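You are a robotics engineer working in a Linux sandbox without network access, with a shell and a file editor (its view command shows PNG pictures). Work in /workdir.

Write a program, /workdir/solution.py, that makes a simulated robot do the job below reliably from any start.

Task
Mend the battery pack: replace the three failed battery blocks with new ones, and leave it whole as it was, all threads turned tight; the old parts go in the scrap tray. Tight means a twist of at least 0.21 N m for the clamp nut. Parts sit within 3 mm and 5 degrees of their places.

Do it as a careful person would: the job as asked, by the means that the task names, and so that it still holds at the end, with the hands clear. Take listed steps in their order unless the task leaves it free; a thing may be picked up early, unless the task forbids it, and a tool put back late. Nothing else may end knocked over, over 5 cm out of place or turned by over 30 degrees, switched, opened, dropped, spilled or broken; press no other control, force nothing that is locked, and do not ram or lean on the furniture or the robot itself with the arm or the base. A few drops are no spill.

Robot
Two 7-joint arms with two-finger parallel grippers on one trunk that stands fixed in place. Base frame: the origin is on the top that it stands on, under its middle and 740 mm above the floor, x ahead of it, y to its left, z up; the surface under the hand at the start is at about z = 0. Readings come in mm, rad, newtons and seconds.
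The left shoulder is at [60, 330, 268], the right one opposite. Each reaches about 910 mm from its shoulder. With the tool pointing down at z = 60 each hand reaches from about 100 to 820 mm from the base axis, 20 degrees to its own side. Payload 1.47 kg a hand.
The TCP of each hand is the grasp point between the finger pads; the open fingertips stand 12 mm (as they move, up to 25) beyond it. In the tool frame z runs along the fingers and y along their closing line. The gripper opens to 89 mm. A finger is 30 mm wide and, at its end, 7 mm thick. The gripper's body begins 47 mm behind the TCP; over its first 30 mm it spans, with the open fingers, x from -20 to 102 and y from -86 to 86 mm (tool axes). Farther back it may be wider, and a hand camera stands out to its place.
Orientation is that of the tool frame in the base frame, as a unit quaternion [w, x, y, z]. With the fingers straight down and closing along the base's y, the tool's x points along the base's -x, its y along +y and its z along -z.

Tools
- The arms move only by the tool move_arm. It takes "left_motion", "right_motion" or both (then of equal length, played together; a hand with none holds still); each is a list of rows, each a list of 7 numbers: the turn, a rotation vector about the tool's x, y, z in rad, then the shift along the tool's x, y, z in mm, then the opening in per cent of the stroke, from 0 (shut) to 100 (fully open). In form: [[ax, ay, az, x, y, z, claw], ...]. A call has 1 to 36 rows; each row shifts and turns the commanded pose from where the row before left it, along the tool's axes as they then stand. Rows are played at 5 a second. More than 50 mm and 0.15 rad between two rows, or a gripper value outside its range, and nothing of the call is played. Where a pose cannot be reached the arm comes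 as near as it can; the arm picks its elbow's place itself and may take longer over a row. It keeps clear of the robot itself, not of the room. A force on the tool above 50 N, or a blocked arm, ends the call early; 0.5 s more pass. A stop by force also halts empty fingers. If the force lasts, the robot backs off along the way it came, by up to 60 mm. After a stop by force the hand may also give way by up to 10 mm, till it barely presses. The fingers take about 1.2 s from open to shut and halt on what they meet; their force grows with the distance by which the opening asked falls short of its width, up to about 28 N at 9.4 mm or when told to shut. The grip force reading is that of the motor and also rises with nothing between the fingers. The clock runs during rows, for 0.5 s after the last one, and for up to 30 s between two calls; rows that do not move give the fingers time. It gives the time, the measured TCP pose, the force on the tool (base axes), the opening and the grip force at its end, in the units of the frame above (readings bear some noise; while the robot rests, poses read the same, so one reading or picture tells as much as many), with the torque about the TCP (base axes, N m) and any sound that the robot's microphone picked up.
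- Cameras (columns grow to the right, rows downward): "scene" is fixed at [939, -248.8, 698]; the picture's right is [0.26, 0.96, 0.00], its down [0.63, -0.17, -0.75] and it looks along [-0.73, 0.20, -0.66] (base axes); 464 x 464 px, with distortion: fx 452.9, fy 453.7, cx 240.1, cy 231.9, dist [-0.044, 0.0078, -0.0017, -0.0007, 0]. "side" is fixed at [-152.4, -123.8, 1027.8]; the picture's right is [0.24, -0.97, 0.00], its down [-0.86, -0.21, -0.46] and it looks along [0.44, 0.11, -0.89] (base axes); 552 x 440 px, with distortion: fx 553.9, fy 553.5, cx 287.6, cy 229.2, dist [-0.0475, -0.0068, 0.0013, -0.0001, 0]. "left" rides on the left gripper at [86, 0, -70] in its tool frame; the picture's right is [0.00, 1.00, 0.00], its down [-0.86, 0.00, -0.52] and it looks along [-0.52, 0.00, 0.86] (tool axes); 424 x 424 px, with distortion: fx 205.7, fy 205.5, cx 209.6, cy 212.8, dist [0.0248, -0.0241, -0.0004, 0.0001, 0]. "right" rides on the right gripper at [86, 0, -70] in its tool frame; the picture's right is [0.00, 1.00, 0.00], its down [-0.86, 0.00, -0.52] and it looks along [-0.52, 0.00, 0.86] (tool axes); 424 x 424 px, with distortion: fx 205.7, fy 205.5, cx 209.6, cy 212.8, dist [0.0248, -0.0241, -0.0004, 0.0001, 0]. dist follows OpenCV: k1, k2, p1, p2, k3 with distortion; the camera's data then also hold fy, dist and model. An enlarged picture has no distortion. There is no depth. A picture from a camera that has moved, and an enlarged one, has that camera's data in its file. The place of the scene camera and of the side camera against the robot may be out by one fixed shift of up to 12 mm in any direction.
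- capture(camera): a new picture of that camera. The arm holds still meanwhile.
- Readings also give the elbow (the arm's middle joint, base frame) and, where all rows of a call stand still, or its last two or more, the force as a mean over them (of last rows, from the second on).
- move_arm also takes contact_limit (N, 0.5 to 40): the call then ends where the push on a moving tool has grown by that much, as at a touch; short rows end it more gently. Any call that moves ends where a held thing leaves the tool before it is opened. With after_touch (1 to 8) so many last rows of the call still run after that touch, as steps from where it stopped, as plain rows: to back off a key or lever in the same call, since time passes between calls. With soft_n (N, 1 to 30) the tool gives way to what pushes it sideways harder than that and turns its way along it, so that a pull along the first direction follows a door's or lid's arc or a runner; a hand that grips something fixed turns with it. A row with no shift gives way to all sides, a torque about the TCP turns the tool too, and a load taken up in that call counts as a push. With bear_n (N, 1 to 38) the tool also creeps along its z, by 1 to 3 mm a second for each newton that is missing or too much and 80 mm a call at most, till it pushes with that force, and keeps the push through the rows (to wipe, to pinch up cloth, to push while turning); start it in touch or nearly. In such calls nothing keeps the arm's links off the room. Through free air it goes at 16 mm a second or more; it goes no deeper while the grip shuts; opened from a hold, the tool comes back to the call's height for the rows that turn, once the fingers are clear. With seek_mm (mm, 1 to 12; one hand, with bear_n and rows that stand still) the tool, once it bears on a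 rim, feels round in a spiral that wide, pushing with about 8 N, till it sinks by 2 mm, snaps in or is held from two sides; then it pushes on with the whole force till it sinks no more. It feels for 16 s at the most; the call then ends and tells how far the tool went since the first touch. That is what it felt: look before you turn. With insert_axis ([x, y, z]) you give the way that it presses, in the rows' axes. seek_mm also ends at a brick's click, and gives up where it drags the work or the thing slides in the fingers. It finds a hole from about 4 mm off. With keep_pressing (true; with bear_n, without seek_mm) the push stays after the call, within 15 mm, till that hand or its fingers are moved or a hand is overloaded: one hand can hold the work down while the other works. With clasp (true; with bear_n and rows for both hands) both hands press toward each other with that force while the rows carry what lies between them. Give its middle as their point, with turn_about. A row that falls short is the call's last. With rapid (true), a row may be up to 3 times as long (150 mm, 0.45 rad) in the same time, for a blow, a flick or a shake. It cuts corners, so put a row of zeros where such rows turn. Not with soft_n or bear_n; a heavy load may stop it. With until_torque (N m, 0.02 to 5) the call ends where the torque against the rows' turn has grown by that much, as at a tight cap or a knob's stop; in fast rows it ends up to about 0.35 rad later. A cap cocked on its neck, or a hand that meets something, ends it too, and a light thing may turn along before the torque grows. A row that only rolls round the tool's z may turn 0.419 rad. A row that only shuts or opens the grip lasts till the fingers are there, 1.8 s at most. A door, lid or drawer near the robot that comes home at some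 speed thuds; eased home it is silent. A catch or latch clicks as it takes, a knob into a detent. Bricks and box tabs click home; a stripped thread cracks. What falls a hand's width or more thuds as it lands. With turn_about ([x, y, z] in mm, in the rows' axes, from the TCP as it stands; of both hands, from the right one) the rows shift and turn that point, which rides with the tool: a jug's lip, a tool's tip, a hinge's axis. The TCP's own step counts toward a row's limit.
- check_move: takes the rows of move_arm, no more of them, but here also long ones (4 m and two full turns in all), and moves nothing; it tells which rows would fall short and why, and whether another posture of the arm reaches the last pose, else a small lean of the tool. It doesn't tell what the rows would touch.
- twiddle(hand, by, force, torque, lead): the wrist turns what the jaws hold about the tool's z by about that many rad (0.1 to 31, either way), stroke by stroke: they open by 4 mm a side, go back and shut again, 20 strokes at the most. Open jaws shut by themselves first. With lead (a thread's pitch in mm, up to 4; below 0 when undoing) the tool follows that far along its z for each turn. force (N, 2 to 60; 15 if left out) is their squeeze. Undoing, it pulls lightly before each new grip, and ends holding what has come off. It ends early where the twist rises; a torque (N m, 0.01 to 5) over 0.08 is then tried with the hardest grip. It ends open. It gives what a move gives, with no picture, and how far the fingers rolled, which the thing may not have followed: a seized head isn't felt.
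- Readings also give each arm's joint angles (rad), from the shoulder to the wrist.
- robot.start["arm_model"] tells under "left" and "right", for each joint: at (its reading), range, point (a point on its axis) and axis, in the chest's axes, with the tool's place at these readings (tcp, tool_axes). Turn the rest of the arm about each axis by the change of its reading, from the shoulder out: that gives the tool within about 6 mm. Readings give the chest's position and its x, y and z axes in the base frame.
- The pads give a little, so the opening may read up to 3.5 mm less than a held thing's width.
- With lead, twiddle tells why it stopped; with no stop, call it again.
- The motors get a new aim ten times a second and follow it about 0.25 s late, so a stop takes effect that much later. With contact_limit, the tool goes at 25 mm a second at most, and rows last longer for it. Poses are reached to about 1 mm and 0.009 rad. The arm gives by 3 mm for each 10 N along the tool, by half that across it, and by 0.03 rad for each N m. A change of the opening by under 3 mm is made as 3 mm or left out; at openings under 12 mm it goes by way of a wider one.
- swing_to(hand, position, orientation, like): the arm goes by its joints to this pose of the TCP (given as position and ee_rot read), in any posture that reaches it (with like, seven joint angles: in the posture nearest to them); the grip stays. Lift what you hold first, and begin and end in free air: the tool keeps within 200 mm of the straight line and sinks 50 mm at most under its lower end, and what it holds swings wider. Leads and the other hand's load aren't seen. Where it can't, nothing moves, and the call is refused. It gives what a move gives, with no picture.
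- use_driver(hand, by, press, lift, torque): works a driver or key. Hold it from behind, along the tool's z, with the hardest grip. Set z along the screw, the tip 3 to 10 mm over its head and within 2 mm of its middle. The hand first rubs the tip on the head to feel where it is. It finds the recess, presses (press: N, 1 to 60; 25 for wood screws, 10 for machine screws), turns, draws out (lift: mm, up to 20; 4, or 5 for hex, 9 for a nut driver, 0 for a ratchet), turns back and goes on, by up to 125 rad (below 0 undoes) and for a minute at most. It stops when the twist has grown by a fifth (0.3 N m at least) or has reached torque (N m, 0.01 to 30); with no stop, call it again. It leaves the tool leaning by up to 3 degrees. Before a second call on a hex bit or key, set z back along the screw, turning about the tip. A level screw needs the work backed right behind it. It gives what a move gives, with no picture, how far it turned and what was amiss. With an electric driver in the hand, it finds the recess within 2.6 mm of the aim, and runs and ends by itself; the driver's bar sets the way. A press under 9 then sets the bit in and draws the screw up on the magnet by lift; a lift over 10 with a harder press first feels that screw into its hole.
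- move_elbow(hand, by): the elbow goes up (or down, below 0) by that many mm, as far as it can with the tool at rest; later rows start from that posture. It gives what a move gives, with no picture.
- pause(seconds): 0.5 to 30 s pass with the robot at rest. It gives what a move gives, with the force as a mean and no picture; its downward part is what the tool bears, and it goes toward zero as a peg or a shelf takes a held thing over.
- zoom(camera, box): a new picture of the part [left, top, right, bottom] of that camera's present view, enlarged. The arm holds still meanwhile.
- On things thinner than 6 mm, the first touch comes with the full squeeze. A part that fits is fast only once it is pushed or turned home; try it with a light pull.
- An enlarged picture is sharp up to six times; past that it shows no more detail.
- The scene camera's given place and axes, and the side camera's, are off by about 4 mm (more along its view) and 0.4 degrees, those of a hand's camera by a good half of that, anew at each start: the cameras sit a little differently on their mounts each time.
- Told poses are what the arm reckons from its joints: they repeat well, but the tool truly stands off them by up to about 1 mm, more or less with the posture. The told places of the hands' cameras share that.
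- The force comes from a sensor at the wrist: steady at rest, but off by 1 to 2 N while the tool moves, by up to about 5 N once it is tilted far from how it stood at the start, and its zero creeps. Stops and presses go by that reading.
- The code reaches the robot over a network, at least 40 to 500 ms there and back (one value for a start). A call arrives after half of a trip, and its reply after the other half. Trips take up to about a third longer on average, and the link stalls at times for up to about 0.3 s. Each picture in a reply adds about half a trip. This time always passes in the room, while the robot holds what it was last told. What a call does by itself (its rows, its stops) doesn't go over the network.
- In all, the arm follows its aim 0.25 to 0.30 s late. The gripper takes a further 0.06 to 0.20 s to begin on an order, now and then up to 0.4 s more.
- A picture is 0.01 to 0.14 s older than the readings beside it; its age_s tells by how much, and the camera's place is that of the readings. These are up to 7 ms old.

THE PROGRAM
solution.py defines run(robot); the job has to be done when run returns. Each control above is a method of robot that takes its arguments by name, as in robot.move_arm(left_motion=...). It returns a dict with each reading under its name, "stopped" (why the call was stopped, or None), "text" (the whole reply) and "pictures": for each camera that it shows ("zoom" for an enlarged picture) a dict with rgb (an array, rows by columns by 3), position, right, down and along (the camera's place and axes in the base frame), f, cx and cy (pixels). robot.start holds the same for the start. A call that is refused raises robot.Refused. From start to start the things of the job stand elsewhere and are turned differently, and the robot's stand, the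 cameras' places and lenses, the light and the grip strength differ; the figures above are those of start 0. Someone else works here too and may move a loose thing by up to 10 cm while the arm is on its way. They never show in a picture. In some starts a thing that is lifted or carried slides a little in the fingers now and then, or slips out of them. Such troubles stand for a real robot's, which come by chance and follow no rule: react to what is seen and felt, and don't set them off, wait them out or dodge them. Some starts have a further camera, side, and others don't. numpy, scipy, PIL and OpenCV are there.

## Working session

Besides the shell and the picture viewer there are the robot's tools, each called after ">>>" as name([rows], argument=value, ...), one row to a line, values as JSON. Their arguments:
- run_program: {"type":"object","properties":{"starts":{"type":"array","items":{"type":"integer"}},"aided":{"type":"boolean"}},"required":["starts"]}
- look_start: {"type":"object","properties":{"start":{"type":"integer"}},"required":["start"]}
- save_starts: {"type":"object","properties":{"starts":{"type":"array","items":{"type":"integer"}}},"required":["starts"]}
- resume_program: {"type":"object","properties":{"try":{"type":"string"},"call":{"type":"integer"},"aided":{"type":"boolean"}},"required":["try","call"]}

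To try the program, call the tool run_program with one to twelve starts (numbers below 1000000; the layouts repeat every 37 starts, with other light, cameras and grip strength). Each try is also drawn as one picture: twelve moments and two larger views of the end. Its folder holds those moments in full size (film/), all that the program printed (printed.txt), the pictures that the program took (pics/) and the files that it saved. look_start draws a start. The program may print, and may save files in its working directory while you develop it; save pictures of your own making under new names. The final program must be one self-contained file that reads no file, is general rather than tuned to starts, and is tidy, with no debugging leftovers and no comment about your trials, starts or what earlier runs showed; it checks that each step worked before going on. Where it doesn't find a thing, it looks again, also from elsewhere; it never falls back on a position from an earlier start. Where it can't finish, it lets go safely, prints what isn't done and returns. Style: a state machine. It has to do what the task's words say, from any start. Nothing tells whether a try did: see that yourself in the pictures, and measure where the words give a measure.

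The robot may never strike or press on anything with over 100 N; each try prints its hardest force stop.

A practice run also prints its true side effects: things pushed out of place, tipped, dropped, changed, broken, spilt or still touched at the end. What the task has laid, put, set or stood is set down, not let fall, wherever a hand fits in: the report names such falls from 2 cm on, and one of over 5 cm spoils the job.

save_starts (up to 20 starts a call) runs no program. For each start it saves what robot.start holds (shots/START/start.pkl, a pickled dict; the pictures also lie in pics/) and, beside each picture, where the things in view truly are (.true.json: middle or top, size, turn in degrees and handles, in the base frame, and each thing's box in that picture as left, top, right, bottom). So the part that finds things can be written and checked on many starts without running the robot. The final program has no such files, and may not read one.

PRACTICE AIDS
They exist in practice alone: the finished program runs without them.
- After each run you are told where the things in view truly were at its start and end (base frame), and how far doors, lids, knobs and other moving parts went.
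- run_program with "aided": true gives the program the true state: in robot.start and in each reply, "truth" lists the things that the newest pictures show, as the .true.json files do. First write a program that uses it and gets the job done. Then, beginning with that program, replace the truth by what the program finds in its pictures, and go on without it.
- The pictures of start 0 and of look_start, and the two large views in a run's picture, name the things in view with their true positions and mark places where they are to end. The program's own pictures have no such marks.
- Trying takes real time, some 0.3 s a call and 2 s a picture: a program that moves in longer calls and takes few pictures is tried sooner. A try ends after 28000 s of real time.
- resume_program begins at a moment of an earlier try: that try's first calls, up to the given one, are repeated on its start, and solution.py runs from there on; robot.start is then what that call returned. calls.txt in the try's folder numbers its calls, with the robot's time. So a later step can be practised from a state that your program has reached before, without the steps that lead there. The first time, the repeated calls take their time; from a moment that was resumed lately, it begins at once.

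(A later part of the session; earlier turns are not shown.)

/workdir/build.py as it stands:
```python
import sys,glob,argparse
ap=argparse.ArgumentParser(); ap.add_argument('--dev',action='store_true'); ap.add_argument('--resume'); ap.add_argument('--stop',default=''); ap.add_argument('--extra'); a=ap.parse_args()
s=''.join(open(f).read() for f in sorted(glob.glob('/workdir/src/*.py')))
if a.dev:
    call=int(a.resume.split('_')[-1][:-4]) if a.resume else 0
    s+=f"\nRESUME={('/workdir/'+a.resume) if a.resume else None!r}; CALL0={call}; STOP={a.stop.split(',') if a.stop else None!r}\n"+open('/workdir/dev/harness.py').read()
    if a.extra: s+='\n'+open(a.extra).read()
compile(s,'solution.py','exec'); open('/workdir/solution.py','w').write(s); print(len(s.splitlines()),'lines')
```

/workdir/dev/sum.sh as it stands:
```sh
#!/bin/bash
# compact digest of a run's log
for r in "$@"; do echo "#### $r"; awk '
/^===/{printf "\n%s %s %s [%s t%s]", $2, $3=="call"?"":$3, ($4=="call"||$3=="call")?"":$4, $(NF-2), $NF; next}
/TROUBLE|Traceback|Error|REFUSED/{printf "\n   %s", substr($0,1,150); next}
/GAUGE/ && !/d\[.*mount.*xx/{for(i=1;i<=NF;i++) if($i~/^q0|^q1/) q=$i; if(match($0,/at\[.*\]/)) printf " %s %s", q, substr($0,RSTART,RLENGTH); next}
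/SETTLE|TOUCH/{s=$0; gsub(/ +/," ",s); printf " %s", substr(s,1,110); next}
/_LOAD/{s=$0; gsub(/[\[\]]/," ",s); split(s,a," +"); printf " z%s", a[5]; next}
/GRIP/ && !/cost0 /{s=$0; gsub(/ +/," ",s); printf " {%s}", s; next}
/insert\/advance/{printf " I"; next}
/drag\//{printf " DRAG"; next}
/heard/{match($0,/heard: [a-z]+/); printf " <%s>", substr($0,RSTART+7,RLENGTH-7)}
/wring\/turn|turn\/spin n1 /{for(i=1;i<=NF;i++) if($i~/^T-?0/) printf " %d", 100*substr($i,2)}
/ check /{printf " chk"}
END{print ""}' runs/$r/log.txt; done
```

```bash
cd /workdir && awk '/=== fit_block new block call 247/,/=== fit_bar/' runs/050_start264/log.txt | grep -v "see_load\|SEE_LOAD" | cut -c1-230; grep -n "COLUMN" src/*.py; for n in 312 339 381; do cat runs/049_start264/pics/${n}_zoom.json; echo; done; ls runs/049_start264/film
```

```text
=== fit_block new block call 247 t 467
248 471.4 r travel/fly n16  p[329.9, -501.0, 379.6] y119.1 j44 F[ 0.4 -0.3  0.2] T0.01 w44.6
249 472.5 r POSTURE move_elbow use/park p[330.4, -500.2, 379.4] j[ -6. -32. -18. 119. -10.  91.  39.] e[-53.0, -336.1, 543.0]
   GRIP left new block table cost0 width25.0 open45 steps0 tool[437.5  322.5   61.5   56.17] lean0 wind57
251 477.6 l travel/fly n21  p[437.3, 322.0, 103.2] y56.3 j-119 F[-0.3 -0.6  0.4] T0.01 w45.2
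   FIT close_in/sight v48 NEW_BLOCK q0.98 d[ 0.07 -0.72  0.   -0.    0.    2.56] err[0.13 0.16 0.  ] dyaw-0.3 tilt0  
253 478.5 l advance/fly n1  p[438.7, 322.1, 103.2] y58.8 j-117 F[ 0.  -0.5  0.5] T-0.01 w45.2
254 480.9 l close_in/advance n6 [4] p[438.2, 322.4, 61.3] y58.7 j-120 F[ 0.1 -0.8  0.5] T0.0 w45.2
   FIT close_in/sight v49 NEW_BLOCK q0.96 d[-0.21  0.09  0.    0.    0.   -0.01] err[-0.05  0.02  0.  ] dyaw-0.3 tilt0  
256 482.4 l squeeze/set_fingers n1  p[438.2, 322.4, 61.4] y58.7 j-120 F[ 0.1 -0.7  0.6] T-0.04 w24.8
257 484.7 l rise/fly n8  p[437.8, 322.2, 157.3] y58.7 j-115 F[ 0.  -0.2 -3.3] T0.0 w24.8
258 487.7 l travel/fly n11  p[314.4, -65.5, 151.9] y-0.0 j-122 F[-0.3 -0.5 -3.2] T0.02 w24.8
260 493.8 l insert/advance n22 [4] p[314.6, -64.6, 67.3] y-0.0 j-122 F[-0.2 -0.6 -2.1] T0.01 w24.8 stopped in row 22 (left hand): touch
261 495.2 l let_go/set_fingers n1  p[314.6, -64.6, 67.3] y-0.0 j-122 F[-0.2 -0.5 -0. ] T0.0 w28.4
262 496.9 l rise/fly n5  p[315.0, -64.8, 121.6] y-0.0 j-122 F[ 0.2 -0.8  0.3] T0.01 w28.4
   FIT fit_block/sight v51 NEW_BLOCK q0.98 d[-0.29  0.03 -0.    0.    0.    0.05] err[-0.65  0.18 -0.  ] dyaw-0.0 tilt0  
=== fit_block new block call 263 t 497
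264 502.4 l travel/fly n21  p[330.2, 500.5, 379.9] y92.1 j-100 F[ 0.2 -0.9  0.1] T0.01 w28.4
265 503.6 l POSTURE move_elbow use/park p[330.8, 499.8, 380.3] j[  -6.  -31.  -18.  119.   -9.   91. -110.] e[-50.8, 334.1, 544.0]
   GRIP right new block table cost0 width25.0 open28.4 steps0 tool[ 75.   110.    61.5  -35.44] lean0 wind123
267 512.9 r travel/fly n36  p[74.3, 110.0, 235.0] y-35.4 j-59 F[ 0.3 -0.4  0.2] T0.0 w28.4
   FIT close_in/sight v52 NEW_BLOCK q0.98 d[ 2.52 -1.15 -0.   -0.    0.    3.73] err[ 0.39  0.6  -0.  ] dyaw-0.7 tilt0  
269 513.9 r advance/fly n1  p[75.7, 107.6, 235.2] y-31.6 j-64 F[ 0.4 -0.1  0.2] T0.01 w28.4
270 521.5 r close_in/advance n22 [4] p[76.1, 106.8, 60.9] y-31.6 j-53 F[0.6 0.2 0.5] T0.01 w28.4
   FIT close_in/sight v53 NEW_BLOCK q0.84 d[-1.22 -0.22 -0.   -0.    0.    0.19] err[-0.76  1.05 -0.  ] dyaw-0.5 tilt0  
272 523.2 r squeeze/set_fingers n1  p[76.3, 107.1, 61.3] y-31.6 j-53 F[ 0.2 -0.3  0.4] T-0.02 w24.8
273 526.9 r rise/fly n15  p[76.4, 106.7, 240.9] y-31.6 j-64 F[ 0.4 -0.3 -3.3] T0.0 w24.8
274 529.4 r travel/fly n9  p[317.0, 60.6, 151.2] y-0.1 j-122 F[ 0.5  0.2 -2.7] T0.0 w24.8
276 533.5 r insert/advance n22 [4] p[315.9, 60.6, 83.2] y-0.1 j-121 F[ 0.  -0.2 -3.1] T0.0 w24.8 stopped in row 12 (right hand): touch
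277 535.5 r rise/fly n6  p[316.3, 60.8, 155.8] y-0.1 j-122 F[ 0.3 -0.2 -3.2] T0.01 w24.8
278 536.6 r travel/fly n2  p[317.1, 61.6, 151.9] y-0.1 j-122 F[ 0.4 -0.3 -3.1] T0.01 w24.8
280 540.8 r insert/advance n23 [4] p[316.1, 61.7, 83.7] y-0.1 j-121 F[-0.3 -0.8 -2.5] T0.02 w24.8 stopped in row 13 (right hand): touch
281 542.7 r rise/fly n6  p[316.6, 61.7, 156.1] y-0.2 j-122 F[ 0.6 -0.3 -3.6] T0.0 w24.8
282 543.8 r travel/fly n2  p[316.5, 59.8, 151.5] y-0.1 j-122 F[ 0.6 -0.3 -3.3] T0.01 w24.8
284 548.0 r insert/advance n23 [4] p[316.3, 60.0, 83.9] y-0.1 j-121 F[-0.3 -0.4 -2.6] T0.01 w24.8 stopped in row 13 (right hand): touch
285 549.9 r rise/fly n6  p[316.6, 59.8, 156.3] y-0.1 j-122 F[ 0.5 -0.4 -3.3] T0.0 w24.8
286 551.0 r travel/fly n2  p[317.8, 61.0, 150.7] y-0.1 j-122 F[ 0.4  0.  -3. ] T0.0 w24.8
288 555.1 r insert/advance n22 [4] p[317.3, 61.2, 84.8] y-0.1 j-120 F[-0.2 -0.2 -2.5] T0.0 w24.8 stopped in row 12 (right hand): touch
289 557.0 r rise/fly n6  p[317.8, 61.1, 157.1] y-0.1 j-122 F[ 0.3 -0.3 -3.6] T0.0 w24.8
290 558.1 r travel/fly n2  p[315.7, 61.1, 151.0] y-0.1 j-122 F[ 0.4 -0.1 -3.2] T0.0 w24.8
292 564.2 r insert/advance n22 [4] p[316.0, 61.1, 67.5] y-0.0 j-119 F[ 0.5 -0.2 -2.4] T0.01 w24.8 stopped in row 22 (right hand): touch
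293 565.6 r let_go/set_fingers n1  p[316.0, 61.1, 67.5] y-0.0 j-119 F[ 0.4 -0.3 -0.1] T0.01 w28.4
294 567.1 r rise/fly n4  p[315.9, 60.8, 109.5] y-0.0 j-121 F[ 0.5 -0.2  0.3] T0.0 w28.4
   FIT fit_block/sight v59 NEW_BLOCK q0.95 d[ 0.37  0.97  0.   -0.    0.    0.  ] err[-0.37 -0.06  0.  ] dyaw-0.1 tilt0  
=== fit_block new block call 295 t 567
296 572.4 r travel/fly n21  p[329.9, -501.2, 378.6] y-92.4 j-105 F[0.4 0.1 0.2] T0.0 w28.4
297 573.5 r POSTURE move_elbow use/park p[329.8, -500.8, 378.7] j[  -8.  -32.  -17.  120.   -9.   91. -110.] e[-51.9, -329.9, 544.2]
   GRIP left new block table cost0 width25.0 open36 steps0 tool[345.   235.    61.5  174.77] lean0 wind193
299 577.9 l travel/fly n18  p[344.4, 234.3, 110.1] y174.6 j-5 F[-0.4 -0.3  0.1] T0.0 w35.6
   FIT close_in/sight v60 NEW_BLOCK q0.99 d[ 0.99  0.72 -0.    0.    0.    0.23] err[-0.05  0.38 -0.  ] dyaw-0.0 tilt0  
301 579.0 l advance/fly n1  p[344.4, 234.4, 110.0] y175.0 j-5 F[-0.3 -0.6  0.1] T0.0 w35.6
302 581.5 l close_in/advance n7 [4] p[343.4, 233.7, 61.3] y175.0 j-2 F[-0.4 -0.4  0.3] T0.0 w35.6
   FIT close_in/sight v61 NEW_BLOCK q0.97 d[-0.27 -0.07 -0.   -0.    0.    0.02] err[ 0.22  0.42 -0.  ] dyaw0.0 tilt0  
304 583.0 l squeeze/set_fingers n1  p[343.0, 234.1, 61.3] y175.0 j-3 F[-0.1 -0.8  0.2] T0.0 w24.8
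305 585.2 l rise/fly n8  p[342.9, 234.2, 152.0] y175.0 j-6 F[ 0.  -0.4 -3.5] T0.0 w24.8
306 586.6 l POSTURE move_elbow travel/route p[342.9, 234.2, 151.5] j[  6. -29.  12. 157.   8.  52.   7.] e[-37.9, 329.1, 549.0]
307 592.2 l travel/fly n24  p[315.4, 145.2, 151.0] y-0.0 j-139 F[-0.3 -0.8 -3. ] T0.01 w24.8
309 598.1 l insert/advance n23 [4] p[315.3, 145.5, 67.2] y0.1 j-140 F[-0.5 -0.7 -2.4] T0.01 w24.8 stopped in row 22 (left hand): touch
310 599.6 l let_go/set_fingers n1  p[315.4, 145.3, 67.5] y-0.0 j-140 F[-0.2 -0.7 -0.3] T0.0 w28.4
311 601.2 l rise/fly n5  p[315.4, 145.1, 121.2] y0.1 j-139 F[-0.2 -0.7  0.2] T-0.01 w28.4
   FIT fit_block/sight v63 NEW_BLOCK q0.90 d[ 0.36  0.31 -0.   -0.    0.   -0.02] err[-0.77 -0.55 -0.  ] dyaw-0.1 tilt0  
=== fit_bar red bus bar call 312 t 601
src/b_models.py:239:COLUMN = Model([rod('any', 0, 0, (0, 500), 62)], (), (), 0, 1)     # the robot's post, and each of its shoulders
src/e_bench.py:56:        self.fixtures = [(COLUMN, pose(*at)) for at in ((0, 0), *(arm.shoulder for arm in arms))]
{"position": [7.4, 162.0, 312.0], "right": [0.582, 0.8132, -0.0045], "down": [0.6982, -0.4968, 0.5155], "along": [0.4169, -0.3032, -0.8569], "f": 677.4, "cx": 218.9, "cy": 386.5, "age_s": 0.089}
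{"position": [242.0, 204.6, 280.9], "right": [0.99, -0.1411, 0.0012], "down": [-0.1213, -0.8469, 0.5177], "along": [-0.0721, -0.5126, -0.8556], "f": 460.2, "cx": 474.2, "cy": 253.6, "age_s": 0.103}
{"position": [148.3, 64.6, 311.8], "right": [-0.5209, -0.8536, -0.0018], "down": [-0.7312, 0.4452, 0.5169], "along": [-0.4404, 0.2706, -0.8561], "f": 677.8, "cx": 212.2, "cy": 386.6, "age_s": 0.099}
00_0s.png
01_42s.png
02_96s.png
03_140s.png
04_199s.png
05_278s.png
06_425s.png
07_595s.png
08_739s.png
09_867s.png
10_1074s.png
11_1244s.png
```

```bash
cd /workdir && python build.py && cmp solution.py runs/049_start36/solution.py && cmp solution.py old/solution_final_048.py && echo identical; for r in 050_start264 050_start20 050_start27 050_start263; do dev/sum.sh $r | grep "^tighten_nut" | cut -c1-160; done
```

```text
2006 lines
identical
tighten_nut clamp nut [491 t906] 6 3 3 3 7 3 7 8 7 7 7 8 8 9 8 9 9 9 9 10 12 10 10 16 14 14 13 13 16 14 17 20 18 18 21 18 19 20 27 27 27 28 22 28 32 31 36 38
tighten_nut clamp nut [552 t972] 35 30 25 17 33 48
tighten_nut clamp nut [463 t860] 3 2 4 4 4 4 4 5 5 3 4 5 5 4 5 5 6 5 5 6 7 6 7 8 9 8 8 9 9 14 14 9 12 18 15 13 17 16 16 18 23 20 23 23 28 28 25 28 36 36 41
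tighten_nut clamp nut [526 t928] 27 14 30 39
tighten_nut clamp nut [658 t1158] 0 4 0 2 1 4 6 2 5 5 1 7 7 6 8 9 8 7 7 8 10 11 8 8 13 18 20 15 16 19 19 16 21 21 25 28 22 25 28 27 30 31 50
tighten_nut clamp nut [714 t1218] 27 27 23 26 45
tighten_nut clamp nut [536 t1051] 6 5 4 5 5 5 6 5 6 4 6 6 5 6 5 7 5 6 7 8 8 9 8 9 12 11 13 11 15 12 13 11 14 13 15 15 16 14 16 17 18 19 16 20 19 22 26 27 21 25 
tighten_nut clamp nut [603 t1129] 33 33 26 15 31 45
```

>>> run_program(starts=[279,280,281,282,283,284,285,286,287,288,289,290])

```text
start 279: the program ran to its end; ended at 5425 s after 3354 calls; force stops 0; side effects: none; picture: runs/051_start279/film.png
truly, at the start (base frame, mm): battery block middle [408.0, 316.0, 33.0], turned 81.0 degrees; battery block middle [365.0, 53.0, 39.0], turned -90.0 degrees; battery block middle [467.0, 188.0, 33.0], turned 170.0 degrees; battery block middle [365.0, -31.0, 39.0], turned -90.0 degrees; battery block middle [365.0, -73.0, 39.0], turned -90.0 degrees; battery block middle [344.0, 442.0, 33.0], turned 157.0 degrees; clamp bar middle [365.0, -10.0, 80.0], turned -90.0 degrees; red bus bar middle [403.0, -10.0, 84.0], turned -90.0 degrees; black bus bar middle [327.0, -10.0, 84.0], turned -90.0 degrees; clamp nut middle [365.0, 130.0, 91.0], turned -90.0 degrees; clamp nut middle [365.0, -150.0, 91.0], turned -90.0 degrees; failed battery block middle [365.0, 95.0, 39.0], turned -90.0 degrees; failed battery block middle [365.0, 11.0, 39.0], turned -90.0 degrees; failed battery block middle [365.0, -115.0, 39.0], turned -90.0 degrees; scrap tray top [345.0, -340.0, 4.0], turned -90.0 degrees; leaflet middle [616.0, 83.0, 133.0], turned -87.0 degrees
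truly, at the end (base frame, mm): battery block middle [365.0, 11.0, 39.0], turned -90.0 degrees; battery block middle [365.0, 53.0, 39.0], turned -90.0 degrees; battery block middle [365.0, -114.0, 39.0], turned -90.0 degrees; battery block middle [365.0, -31.0, 39.0], turned -90.0 degrees; battery block middle [365.0, -73.0, 39.0], turned -90.0 degrees; battery block middle [364.0, 96.0, 39.0], turned -90.0 degrees; clamp bar middle [364.0, -11.0, 80.0], turned -90.0 degrees; red bus bar middle [403.0, -10.0, 84.0], turned -90.0 degrees; black bus bar middle [327.0, -10.0, 84.0], turned -90.0 degrees; clamp nut middle [390.0, 213.0, 15.0], turned 43.0 degrees; clamp nut middle [383.0, -319.0, 19.0], turned -40.0 degrees; failed battery block middle [400.0, -409.0, 37.0], turned -90.0 degrees; failed battery block middle [289.0, -270.0, 37.0], turned 90.0 degrees; failed battery block middle [434.0, -306.0, 37.0], turned 180.0 degrees; scrap tray top [345.0, -340.0, 4.0], turned -90.0 degrees; scrap tray middle [345.0, -340.0, 20.0], turned -90.0 degrees
START_NUT: the clamp nut slipped out of the fingers
SEARCH: the clamp nut is nowhere to be seen
SEARCH: the clamp nut is nowhere to be seen
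Not done: start nut (clamp nut), start nut (clamp nut), tighten nut (clamp nut), tighten nut (clamp nut)

start 280: the program ran to its end; ended at 1128 s after 537 calls; force stops 0; side effects: none; picture: runs/051_start280/film.png
truly, at the start (base frame, mm): battery block middle [446.0, 142.0, 33.0], turned -78.0 degrees; battery block middle [365.0, 3.0, 39.0], turned -90.0 degrees; battery block middle [250.0, 218.0, 33.0], turned -124.0 degrees; battery block middle [365.0, -81.0, 39.0], turned -90.0 degrees; battery block middle [365.0, -123.0, 39.0], turned -90.0 degrees; battery block middle [429.0, 350.0, 33.0], turned -124.0 degrees; clamp bar middle [365.0, -60.0, 80.0], turned -90.0 degrees; red bus bar middle [403.0, -60.0, 84.0], turned -90.0 degrees; black bus bar middle [327.0, -60.0, 84.0], turned -90.0 degrees; clamp nut middle [365.0, 80.0, 91.0], turned -90.0 degrees; clamp nut middle [365.0, -200.0, 91.0], turned -90.0 degrees; failed battery block middle [365.0, 45.0, 39.0], turned -90.0 degrees; failed battery block middle [365.0, -39.0, 39.0], turned -90.0 degrees; failed battery block middle [365.0, -165.0, 39.0], turned -90.0 degrees; scrap tray top [345.0, -390.0, 4.0], turned -90.0 degrees; leaflet middle [627.0, -37.0, 133.0], turned -95.0 degrees
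truly, at the end (base frame, mm): battery block middle [365.0, -39.0, 39.0], turned -90.0 degrees; battery block middle [365.0, 3.0, 39.0], turned -90.0 degrees; battery block middle [364.0, 45.0, 39.0], turned -90.0 degrees; battery block middle [365.0, -81.0, 39.0], turned -90.0 degrees; battery block middle [365.0, -123.0, 39.0], turned -90.0 degrees; battery block middle [365.0, -165.0, 39.0], turned -90.0 degrees; clamp bar middle [364.0, -61.0, 80.0], turned -90.0 degrees; red bus bar middle [403.0, -60.0, 84.0], turned -90.0 degrees; black bus bar middle [327.0, -60.0, 84.0], turned -90.0 degrees; clamp nut middle [365.0, 80.0, 91.0], turned 66.0 degrees; clamp nut middle [365.0, -200.0, 91.0], turned -130.0 degrees; failed battery block middle [400.0, -461.0, 37.0], turned -90.0 degrees; failed battery block middle [290.0, -321.0, 37.0], turned -90.0 degrees; failed battery block middle [436.0, -361.0, 37.0], turned -180.0 degrees; scrap tray top [345.0, -390.0, 4.0], turned -90.0 degrees; scrap tray middle [345.0, -390.0, 20.0], turned -90.0 degrees
The pack is mended.

start 281: the program ran to its end; ended at 1152 s after 630 calls; force stops 0; side effects: none; picture: runs/051_start281/film.png
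truly, at the start (base frame, mm): battery block middle [294.0, 272.0, 33.0], turned -55.0 degrees; battery block middle [315.0, 103.0, 39.0], turned -90.0 degrees; battery block middle [110.0, 95.0, 33.0], turned 119.0 degrees; battery block middle [315.0, 19.0, 39.0], turned -90.0 degrees; battery block middle [315.0, -23.0, 39.0], turned -90.0 degrees; battery block middle [217.0, 348.0, 33.0], turned 178.0 degrees; clamp bar middle [315.0, 40.0, 80.0], turned -90.0 degrees; red bus bar middle [353.0, 40.0, 84.0], turned -90.0 degrees; black bus bar middle [277.0, 40.0, 84.0], turned -90.0 degrees; clamp nut middle [315.0, 180.0, 91.0], turned -90.0 degrees; clamp nut middle [315.0, -100.0, 91.0], turned -90.0 degrees; failed battery block middle [315.0, 145.0, 39.0], turned -90.0 degrees; failed battery block middle [315.0, 61.0, 39.0], turned -90.0 degrees; failed battery block middle [315.0, -65.0, 39.0], turned -90.0 degrees; scrap tray top [295.0, -290.0, 4.0], turned -90.0 degrees; leaflet middle [511.0, 135.0, 133.0], turned -87.0 degrees
truly, at the end (base frame, mm): battery block middle [315.0, 61.0, 39.0], turned -90.0 degrees; battery block middle [314.0, 103.0, 39.0], turned -90.0 degrees; battery block middle [315.0, -64.0, 39.0], turned -90.0 degrees; battery block middle [315.0, 19.0, 39.0], turned -90.0 degrees; battery block middle [315.0, -23.0, 39.0], turned -90.0 degrees; battery block middle [314.0, 145.0, 39.0], turned -90.0 degrees; clamp bar middle [314.0, 41.0, 80.0], turned -90.0 degrees; red bus bar middle [353.0, 40.0, 84.0], turned -90.0 degrees; black bus bar middle [277.0, 40.0, 84.0], turned -90.0 degrees; clamp nut middle [314.0, 180.0, 91.0], turned 103.0 degrees; clamp nut middle [315.0, -100.0, 91.0], turned 8.0 degrees; failed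 battery block middle [310.0, -219.0, 37.0], turned -90.0 degrees; failed battery block middle [351.0, -358.0, 37.0], turned -90.0 degrees; failed battery block middle [387.0, -256.0, 37.0], turned -180.0 degrees; scrap tray top [295.0, -290.0, 4.0], turned -90.0 degrees; scrap tray middle [295.0, -290.0, 20.0], turned -90.0 degrees
The pack is mended.

start 282: the program ran to its end; ended at 911 s after 517 calls; force stops 0; side effects: none; picture: runs/051_start282/film.png
truly, at the start (base frame, mm): battery block middle [230.0, 391.0, 33.0], turned -25.0 degrees; battery block middle [365.0, 3.0, 39.0], turned -90.0 degrees; battery block middle [370.0, 172.0, 33.0], turned -99.0 degrees; battery block middle [365.0, -81.0, 39.0], turned -90.0 degrees; battery block middle [365.0, -123.0, 39.0], turned -90.0 degrees; battery block middle [479.0, 372.0, 33.0], turned -162.0 degrees; clamp bar middle [365.0, -60.0, 80.0], turned -90.0 degrees; red bus bar middle [403.0, -60.0, 84.0], turned -90.0 degrees; black bus bar middle [327.0, -60.0, 84.0], turned -90.0 degrees; clamp nut middle [365.0, 80.0, 91.0], turned -90.0 degrees; clamp nut middle [365.0, -200.0, 91.0], turned -90.0 degrees; failed battery block middle [365.0, 45.0, 39.0], turned -90.0 degrees; failed battery block middle [365.0, -39.0, 39.0], turned -90.0 degrees; failed battery block middle [365.0, -165.0, 39.0], turned -90.0 degrees; scrap tray top [345.0, -390.0, 4.0], turned -90.0 degrees; battery cradle middle [365.0, -60.0, 43.0], turned -90.0 degrees
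truly, at the end (base frame, mm): battery block middle [364.0, 46.0, 39.0], turned -90.0 degrees; battery block middle [365.0, 3.0, 39.0], turned -90.0 degrees; battery block middle [364.0, -38.0, 39.0], turned -90.0 degrees; battery block middle [365.0, -81.0, 39.0], turned -90.0 degrees; battery block middle [365.0, -123.0, 39.0], turned -90.0 degrees; battery block middle [365.0, -164.0, 39.0], turned -90.0 degrees; clamp bar middle [365.0, -61.0, 80.0], turned -90.0 degrees; red bus bar middle [403.0, -60.0, 84.0], turned -90.0 degrees; black bus bar middle [327.0, -60.0, 84.0], turned -90.0 degrees; clamp nut middle [365.0, 80.0, 91.0], turned 140.0 degrees; clamp nut middle [365.0, -200.0, 91.0], turned 76.0 degrees; failed battery block middle [401.0, -459.0, 37.0], turned -90.0 degrees; failed battery block middle [290.0, -320.0, 37.0], turned 90.0 degrees; failed battery block middle [434.0, -358.0, 37.0], turned -180.0 degrees; scrap tray top [345.0, -390.0, 4.0], turned -90.0 degrees; scrap tray middle [345.0, -390.0, 20.0], turned -90.0 degrees
The pack is mended.

start 283: the program ran to its end; ended at 1051 s after 583 calls; force stops 0; side effects: none; picture: runs/051_start283/film.png
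truly, at the start (base frame, mm): battery block middle [470.0, 293.0, 33.0], turned -76.0 degrees; battery block middle [365.0, 103.0, 39.0], turned -90.0 degrees; battery block middle [314.0, 271.0, 33.0], turned 37.0 degrees; battery block middle [365.0, 19.0, 39.0], turned -90.0 degrees; battery block middle [365.0, -23.0, 39.0], turned -90.0 degrees; battery block middle [398.0, 417.0, 33.0], turned -149.0 degrees; clamp bar middle [365.0, 40.0, 80.0], turned -90.0 degrees; red bus bar middle [403.0, 40.0, 84.0], turned -90.0 degrees; black bus bar middle [327.0, 40.0, 84.0], turned -90.0 degrees; clamp nut middle [365.0, 180.0, 91.0], turned -90.0 degrees; clamp nut middle [365.0, -100.0, 91.0], turned -90.0 degrees; failed battery block middle [365.0, 145.0, 39.0], turned -90.0 degrees; failed battery block middle [365.0, 61.0, 39.0], turned -90.0 degrees; failed battery block middle [365.0, -65.0, 39.0], turned -90.0 degrees; scrap tray top [345.0, -290.0, 4.0], turned -90.0 degrees; battery cradle middle [365.0, 40.0, 43.0], turned -90.0 degrees
truly, at the end (base frame, mm): battery block middle [365.0, -65.0, 39.0], turned -90.0 degrees; battery block middle [365.0, 103.0, 39.0], turned -90.0 degrees; battery block middle [364.0, 145.0, 39.0], turned -90.0 degrees; battery block middle [365.0, 19.0, 39.0], turned -90.0 degrees; battery block middle [365.0, -23.0, 39.0], turned -90.0 degrees; battery block middle [364.0, 61.0, 39.0], turned -90.0 degrees; clamp bar middle [364.0, 40.0, 80.0], turned -90.0 degrees; red bus bar middle [403.0, 40.0, 84.0], turned -90.0 degrees; black bus bar middle [327.0, 40.0, 84.0], turned -90.0 degrees; clamp nut middle [365.0, 180.0, 91.0], turned 21.0 degrees; clamp nut middle [365.0, -100.0, 91.0], turned -61.0 degrees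; failed battery block middle [401.0, -359.0, 37.0], turned -90.0 degrees; failed battery block middle [290.0, -220.0, 37.0], turned -91.0 degrees; failed battery block middle [435.0, -253.0, 37.0], turned -180.0 degrees; scrap tray top [345.0, -290.0, 4.0], turned -90.0 degrees; scrap tray middle [345.0, -290.0, 20.0], turned -90.0 degrees
FIT_BLOCK: the new block slipped out of the fingers
The pack is mended.

start 284: the program ran to its end; ended at 1111 s after 586 calls; force stops 0; side effects: none; picture: runs/051_start284/film.png
truly, at the start (base frame, mm): battery block middle [121.0, 152.0, 33.0], turned 77.0 degrees; battery block middle [315.0, 53.0, 39.0], turned -90.0 degrees; battery block middle [299.0, 363.0, 33.0], turned 107.0 degrees; battery block middle [315.0, -31.0, 39.0], turned -90.0 degrees; battery block middle [315.0, -73.0, 39.0], turned -90.0 degrees; battery block middle [272.0, 230.0, 33.0], turned -150.0 degrees; clamp bar middle [315.0, -10.0, 80.0], turned -90.0 degrees; red bus bar middle [353.0, -10.0, 84.0], turned -90.0 degrees; black bus bar middle [277.0, -10.0, 84.0], turned -90.0 degrees; clamp nut middle [315.0, 130.0, 91.0], turned -90.0 degrees; clamp nut middle [315.0, -150.0, 91.0], turned -90.0 degrees; failed battery block middle [315.0, 95.0, 39.0], turned -90.0 degrees; failed battery block middle [315.0, 11.0, 39.0], turned -90.0 degrees; failed battery block middle [315.0, -115.0, 39.0], turned -90.0 degrees; scrap tray top [295.0, -340.0, 4.0], turned -90.0 degrees; leaflet middle [543.0, 36.0, 133.0], turned -93.0 degrees
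truly, at the end (base frame, mm): battery block middle [316.0, -115.0, 39.0], turned -90.0 degrees; battery block middle [315.0, 53.0, 39.0], turned -90.0 degrees; battery block middle [316.0, 95.0, 39.0], turned -90.0 degrees; battery block middle [315.0, -31.0, 39.0], turned -90.0 degrees; battery block middle [315.0, -73.0, 39.0], turned -90.0 degrees; battery block middle [314.0, 11.0, 39.0], turned -90.0 degrees; clamp bar middle [314.0, -9.0, 80.0], turned -90.0 degrees; red bus bar middle [353.0, -10.0, 84.0], turned -90.0 degrees; black bus bar middle [277.0, -10.0, 84.0], turned -90.0 degrees; clamp nut middle [315.0, 130.0, 91.0], turned 165.0 degrees; clamp nut middle [315.0, -150.0, 91.0], turned 43.0 degrees; failed battery block middle [264.0, -269.0, 37.0], turned -90.0 degrees; failed battery block middle [351.0, -409.0, 37.0], turned -90.0 degrees; failed battery block middle [386.0, -304.0, 37.0], turned 180.0 degrees; scrap tray top [295.0, -340.0, 4.0], turned -90.0 degrees; scrap tray middle [295.0, -340.0, 20.0], turned -90.0 degrees
The pack is mended.

start 285: the program ran to its end; ended at 962 s after 547 calls; force stops 0; side effects: none; picture: runs/051_start285/film.png
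truly, at the start (base frame, mm): battery block middle [150.0, 136.0, 33.0], turned -40.0 degrees; battery block middle [365.0, 53.0, 39.0], turned -90.0 degrees; battery block middle [265.0, 373.0, 33.0], turned 113.0 degrees; battery block middle [365.0, -31.0, 39.0], turned -90.0 degrees; battery block middle [365.0, -73.0, 39.0], turned -90.0 degrees; battery block middle [398.0, 344.0, 33.0], turned 8.0 degrees; clamp bar middle [365.0, -10.0, 80.0], turned -90.0 degrees; red bus bar middle [403.0, -10.0, 84.0], turned -90.0 degrees; black bus bar middle [327.0, -10.0, 84.0], turned -90.0 degrees; clamp nut middle [365.0, 130.0, 91.0], turned -90.0 degrees; clamp nut middle [365.0, -150.0, 91.0], turned -90.0 degrees; failed battery block middle [365.0, 95.0, 39.0], turned -90.0 degrees; failed battery block middle [365.0, 11.0, 39.0], turned -90.0 degrees; failed battery block middle [365.0, -115.0, 39.0], turned -90.0 degrees; scrap tray top [345.0, -340.0, 4.0], turned -90.0 degrees; scrap tray middle [345.0, -340.0, 20.0], turned -90.0 degrees
truly, at the end (base frame, mm): battery block middle [365.0, -115.0, 39.0], turned -90.0 degrees; battery block middle [365.0, 53.0, 39.0], turned -90.0 degrees; battery block middle [365.0, 96.0, 39.0], turned -90.0 degrees; battery block middle [365.0, -31.0, 39.0], turned -90.0 degrees; battery block middle [365.0, -73.0, 39.0], turned -90.0 degrees; battery block middle [364.0, 11.0, 39.0], turned -90.0 degrees; clamp bar middle [364.0, -9.0, 80.0], turned -90.0 degrees; red bus bar middle [403.0, -10.0, 84.0], turned -90.0 degrees; black bus bar middle [327.0, -10.0, 84.0], turned -90.0 degrees; clamp nut middle [365.0, 130.0, 91.0], turned -73.0 degrees; clamp nut middle [365.0, -150.0, 91.0], turned 33.0 degrees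; failed battery block middle [401.0, -410.0, 37.0], turned -90.0 degrees; failed battery block middle [291.0, -271.0, 37.0], turned -90.0 degrees; failed battery block middle [438.0, -305.0, 37.0], turned 180.0 degrees; scrap tray top [345.0, -340.0, 4.0], turned -90.0 degrees; scrap tray middle [345.0, -340.0, 20.0], turned -90.0 degrees
The pack is mended.

start 286: the program ran to its end; ended at 1055 s after 549 calls; force stops 0; side effects: none; picture: runs/051_start286/film.png
truly, at the start (base frame, mm): battery block middle [248.0, 184.0, 33.0], turned 146.0 degrees; battery block middle [365.0, 3.0, 39.0], turned -90.0 degrees; battery block middle [360.0, 192.0, 33.0], turned -51.0 degrees; battery block middle [365.0, -81.0, 39.0], turned -90.0 degrees; battery block middle [365.0, -123.0, 39.0], turned -90.0 degrees; battery block middle [397.0, 392.0, 33.0], turned -150.0 degrees; clamp bar middle [365.0, -60.0, 80.0], turned -90.0 degrees; red bus bar middle [403.0, -60.0, 84.0], turned -90.0 degrees; black bus bar middle [327.0, -60.0, 84.0], turned -90.0 degrees; clamp nut middle [365.0, 80.0, 91.0], turned -90.0 degrees; clamp nut middle [365.0, -200.0, 91.0], turned -90.0 degrees; failed battery block middle [365.0, 45.0, 39.0], turned -90.0 degrees; failed battery block middle [365.0, -39.0, 39.0], turned -90.0 degrees; failed battery block middle [365.0, -165.0, 39.0], turned -90.0 degrees; scrap tray top [345.0, -390.0, 4.0], turned -90.0 degrees; battery cradle middle [365.0, -60.0, 43.0], turned -90.0 degrees
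truly, at the end (base frame, mm): battery block middle [365.0, 45.0, 39.0], turned -90.0 degrees; battery block middle [365.0, 3.0, 39.0], turned -90.0 degrees; battery block middle [364.0, -164.0, 39.0], turned -90.0 degrees; battery block middle [365.0, -81.0, 39.0], turned -90.0 degrees; battery block middle [365.0, -123.0, 39.0], turned -90.0 degrees; battery block middle [366.0, -38.0, 39.0], turned -90.0 degrees; clamp bar middle [364.0, -60.0, 80.0], turned -90.0 degrees; red bus bar middle [403.0, -60.0, 84.0], turned -90.0 degrees; black bus bar middle [327.0, -60.0, 84.0], turned -90.0 degrees; clamp nut middle [365.0, 80.0, 91.0], turned 78.0 degrees; clamp nut middle [365.0, -200.0, 91.0], turned 20.0 degrees; failed battery block middle [401.0, -459.0, 37.0], turned -90.0 degrees; failed battery block middle [290.0, -320.0, 37.0], turned -90.0 degrees; failed battery block middle [435.0, -357.0, 37.0], turned -180.0 degrees; scrap tray top [345.0, -390.0, 4.0], turned -90.0 degrees; scrap tray middle [345.0, -390.0, 20.0], turned -90.0 degrees
The pack is mended.

start 287: the program ran to its end; ended at 1167 s after 637 calls; force stops 0; side effects: none; picture: runs/051_start287/film.png
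truly, at the start (base frame, mm): battery block middle [475.0, -101.0, 33.0], turned 176.0 degrees; battery block middle [365.0, -47.0, 39.0], turned -90.0 degrees; battery block middle [360.0, 129.0, 33.0], turned -106.0 degrees; battery block middle [365.0, -131.0, 39.0], turned -90.0 degrees; battery block middle [365.0, -173.0, 39.0], turned -90.0 degrees; battery block middle [259.0, 45.0, 33.0], turned 155.0 degrees; clamp bar middle [365.0, -110.0, 80.0], turned -90.0 degrees; red bus bar middle [403.0, -110.0, 84.0], turned -90.0 degrees; black bus bar middle [327.0, -110.0, 84.0], turned -90.0 degrees; clamp nut middle [365.0, 30.0, 91.0], turned -90.0 degrees; clamp nut middle [365.0, -250.0, 91.0], turned -90.0 degrees; failed battery block middle [365.0, -5.0, 39.0], turned -90.0 degrees; failed battery block middle [365.0, -89.0, 39.0], turned -90.0 degrees; failed battery block middle [365.0, -215.0, 39.0], turned -90.0 degrees; scrap tray top [345.0, -440.0, 4.0], turned -90.0 degrees; scrap tray middle [345.0, -440.0, 20.0], turned -90.0 degrees
truly, at the end (base frame, mm): battery block middle [364.0, -6.0, 39.0], turned -90.0 degrees; battery block middle [365.0, -47.0, 39.0], turned -90.0 degrees; battery block middle [365.0, -89.0, 39.0], turned -90.0 degrees; battery block middle [365.0, -131.0, 39.0], turned -90.0 degrees; battery block middle [365.0, -173.0, 39.0], turned -90.0 degrees; battery block middle [364.0, -216.0, 39.0], turned -90.0 degrees; clamp bar middle [364.0, -110.0, 80.0], turned -90.0 degrees; red bus bar middle [403.0, -110.0, 84.0], turned -90.0 degrees; black bus bar middle [327.0, -110.0, 84.0], turned -90.0 degrees; clamp nut middle [365.0, 30.0, 91.0], turned 106.0 degrees; clamp nut middle [365.0, -250.0, 91.0],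 turned 9.0 degrees; failed battery block middle [257.0, -475.0, 37.0], turned -180.0 degrees; failed battery block middle [291.0, -373.0, 37.0], turned -90.0 degrees; failed battery block middle [437.0, -405.0, 37.0], turned -180.0 degrees; scrap tray top [345.0, -440.0, 4.0], turned -90.0 degrees; scrap tray middle [345.0, -440.0, 20.0], turned -90.0 degrees
CALIBRATE: the left arm did not get there
The pack is mended.

start 288: the program ran to its end; ended at 978 s after 552 calls; force stops 0; side effects: none; picture: runs/051_start288/film.png
truly, at the start (base frame, mm): battery block middle [428.0, 211.0, 33.0], turned 167.0 degrees; battery block middle [315.0, 103.0, 39.0], turned -90.0 degrees; battery block middle [341.0, 314.0, 33.0], turned -180.0 degrees; battery block middle [315.0, 19.0, 39.0], turned -90.0 degrees; battery block middle [315.0, -23.0, 39.0], turned -90.0 degrees; battery block middle [456.0, 516.0, 33.0], turned -58.0 degrees; clamp bar middle [315.0, 40.0, 80.0], turned -90.0 degrees; red bus bar middle [353.0, 40.0, 84.0], turned -90.0 degrees; black bus bar middle [277.0, 40.0, 84.0], turned -90.0 degrees; clamp nut middle [315.0, 180.0, 91.0], turned -90.0 degrees; clamp nut middle [315.0, -100.0, 91.0], turned -90.0 degrees; failed battery block middle [315.0, 145.0, 39.0], turned -90.0 degrees; failed battery block middle [315.0, 61.0, 39.0], turned -90.0 degrees; failed battery block middle [315.0, -65.0, 39.0], turned -90.0 degrees; scrap tray top [295.0, -290.0, 4.0], turned -90.0 degrees; leaflet middle [601.0, 81.0, 133.0], turned -90.0 degrees
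truly, at the end (base frame, mm): battery block middle [315.0, 61.0, 39.0], turned -90.0 degrees; battery block middle [315.0, 103.0, 39.0], turned -90.0 degrees; battery block middle [314.0, 146.0, 39.0], turned -90.0 degrees; battery block middle [315.0, 19.0, 39.0], turned -90.0 degrees; battery block middle [315.0, -23.0, 39.0], turned -90.0 degrees; battery block middle [314.0, -65.0, 39.0], turned -90.0 degrees; clamp bar middle [314.0, 40.0, 80.0], turned -90.0 degrees; red bus bar middle [353.0, 40.0, 84.0], turned -90.0 degrees; black bus bar middle [277.0, 40.0, 84.0], turned -90.0 degrees; clamp nut middle [315.0, 180.0, 91.0], turned -95.0 degrees; clamp nut middle [315.0, -100.0, 91.0], turned 24.0 degrees; failed battery block middle [260.0, -219.0, 37.0], turned -90.0 degrees; failed battery block middle [351.0, -362.0, 37.0], turned 90.0 degrees; failed battery block middle [385.0, -257.0, 37.0], turned -180.0 degrees; scrap tray top [295.0, -290.0, 4.0], turned -90.0 degrees; scrap tray middle [295.0, -290.0, 20.0], turned -90.0 degrees
The pack is mended.

start 289: the program ran to its end; ended at 1172 s after 615 calls; force stops 0; side effects: none; picture: runs/051_start289/film.png
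truly, at the start (base frame, mm): battery block middle [380.0, 282.0, 33.0], turned 71.0 degrees; battery block middle [365.0, 53.0, 39.0], turned -90.0 degrees; battery block middle [170.0, 72.0, 33.0], turned -34.0 degrees; battery block middle [365.0, -31.0, 39.0], turned -90.0 degrees; battery block middle [365.0, -73.0, 39.0], turned -90.0 degrees; battery block middle [430.0, 395.0, 33.0], turned -153.0 degrees; clamp bar middle [365.0, -10.0, 80.0], turned -90.0 degrees; red bus bar middle [403.0, -10.0, 84.0], turned -90.0 degrees; black bus bar middle [327.0, -10.0, 84.0], turned -90.0 degrees; clamp nut middle [365.0, 130.0, 91.0], turned -90.0 degrees; clamp nut middle [365.0, -150.0, 91.0], turned -90.0 degrees; failed battery block middle [365.0, 95.0, 39.0], turned -90.0 degrees; failed battery block middle [365.0, 11.0, 39.0], turned -90.0 degrees; failed battery block middle [365.0, -115.0, 39.0], turned -90.0 degrees; scrap tray top [345.0, -340.0, 4.0], turned -90.0 degrees; battery cradle middle [365.0, -10.0, 43.0], turned -90.0 degrees
truly, at the end (base frame, mm): battery block middle [365.0, 96.0, 39.0], turned -90.0 degrees; battery block middle [365.0, 53.0, 39.0], turned -90.0 degrees; battery block middle [365.0, -115.0, 39.0], turned -90.0 degrees; battery block middle [365.0, -31.0, 39.0], turned -90.0 degrees; battery block middle [365.0, -73.0, 39.0], turned -90.0 degrees; battery block middle [365.0, 11.0, 39.0], turned -90.0 degrees; clamp bar middle [364.0, -11.0, 80.0], turned -90.0 degrees; red bus bar middle [403.0, -10.0, 84.0], turned -90.0 degrees; black bus bar middle [327.0, -10.0, 84.0], turned -90.0 degrees; clamp nut middle [365.0, 130.0, 91.0], turned -174.0 degrees; clamp nut middle [365.0, -150.0, 91.0], turned -16.0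 degrees; failed battery block middle [402.0, -410.0, 37.0], turned -90.0 degrees; failed battery block middle [291.0, -271.0, 37.0], turned 90.0 degrees; failed battery block middle [438.0, -309.0, 37.0], turned 180.0 degrees; scrap tray top [345.0, -340.0, 4.0], turned -90.0 degrees; scrap tray middle [345.0, -340.0, 20.0], turned -90.0 degrees
The pack is mended.

start 290: the program ran to its end; ended at 984 s after 552 calls; force stops 0; side effects: none; picture: runs/051_start290/film.png
truly, at the start (base frame, mm): battery block middle [193.0, 180.0, 33.0], turned 162.0 degrees; battery block middle [315.0, 103.0, 39.0], turned -90.0 degrees; battery block middle [322.0, 464.0, 33.0], turned -63.0 degrees; battery block middle [315.0, 19.0, 39.0], turned -90.0 degrees; battery block middle [315.0, -23.0, 39.0], turned -90.0 degrees; battery block middle [332.0, 272.0, 33.0], turned -114.0 degrees; clamp bar middle [315.0, 40.0, 80.0], turned -90.0 degrees; red bus bar middle [353.0, 40.0, 84.0], turned -90.0 degrees; black bus bar middle [277.0, 40.0, 84.0], turned -90.0 degrees; clamp nut middle [315.0, 180.0, 91.0], turned -90.0 degrees; clamp nut middle [315.0, -100.0, 91.0], turned -90.0 degrees; failed battery block middle [315.0, 145.0, 39.0], turned -90.0 degrees; failed battery block middle [315.0, 61.0, 39.0], turned -90.0 degrees; failed battery block middle [315.0, -65.0, 39.0], turned -90.0 degrees; scrap tray top [295.0, -290.0, 4.0], turned -90.0 degrees; leaflet middle [548.0, 23.0, 133.0], turned -86.0 degrees
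truly, at the end (base frame, mm): battery block middle [316.0, -65.0, 39.0], turned -90.0 degrees; battery block middle [315.0, 103.0, 39.0], turned -90.0 degrees; battery block middle [314.0, 61.0, 39.0], turned -90.0 degrees; battery block middle [315.0, 19.0, 39.0], turned -90.0 degrees; battery block middle [315.0, -23.0, 39.0], turned -90.0 degrees; battery block middle [315.0, 145.0, 39.0], turned -90.0 degrees; clamp bar middle [314.0, 40.0, 80.0], turned -90.0 degrees; red bus bar middle [353.0, 40.0, 84.0], turned -90.0 degrees; black bus bar middle [277.0, 40.0, 84.0], turned -90.0 degrees; clamp nut middle [315.0, 180.0, 91.0], turned -113.0 degrees; clamp nut middle [315.0, -100.0, 91.0], turned -60.0 degrees; failed battery block middle [260.0, -220.0, 37.0], turned -90.0 degrees; failed battery block middle [351.0, -360.0, 37.0], turned -90.0 degrees; failed battery block middle [386.0, -257.0, 37.0], turned 180.0 degrees; scrap tray top [295.0, -290.0, 4.0], turned -90.0 degrees; scrap tray middle [295.0, -290.0, 20.0], turned -90.0 degrees
The pack is mended.
```

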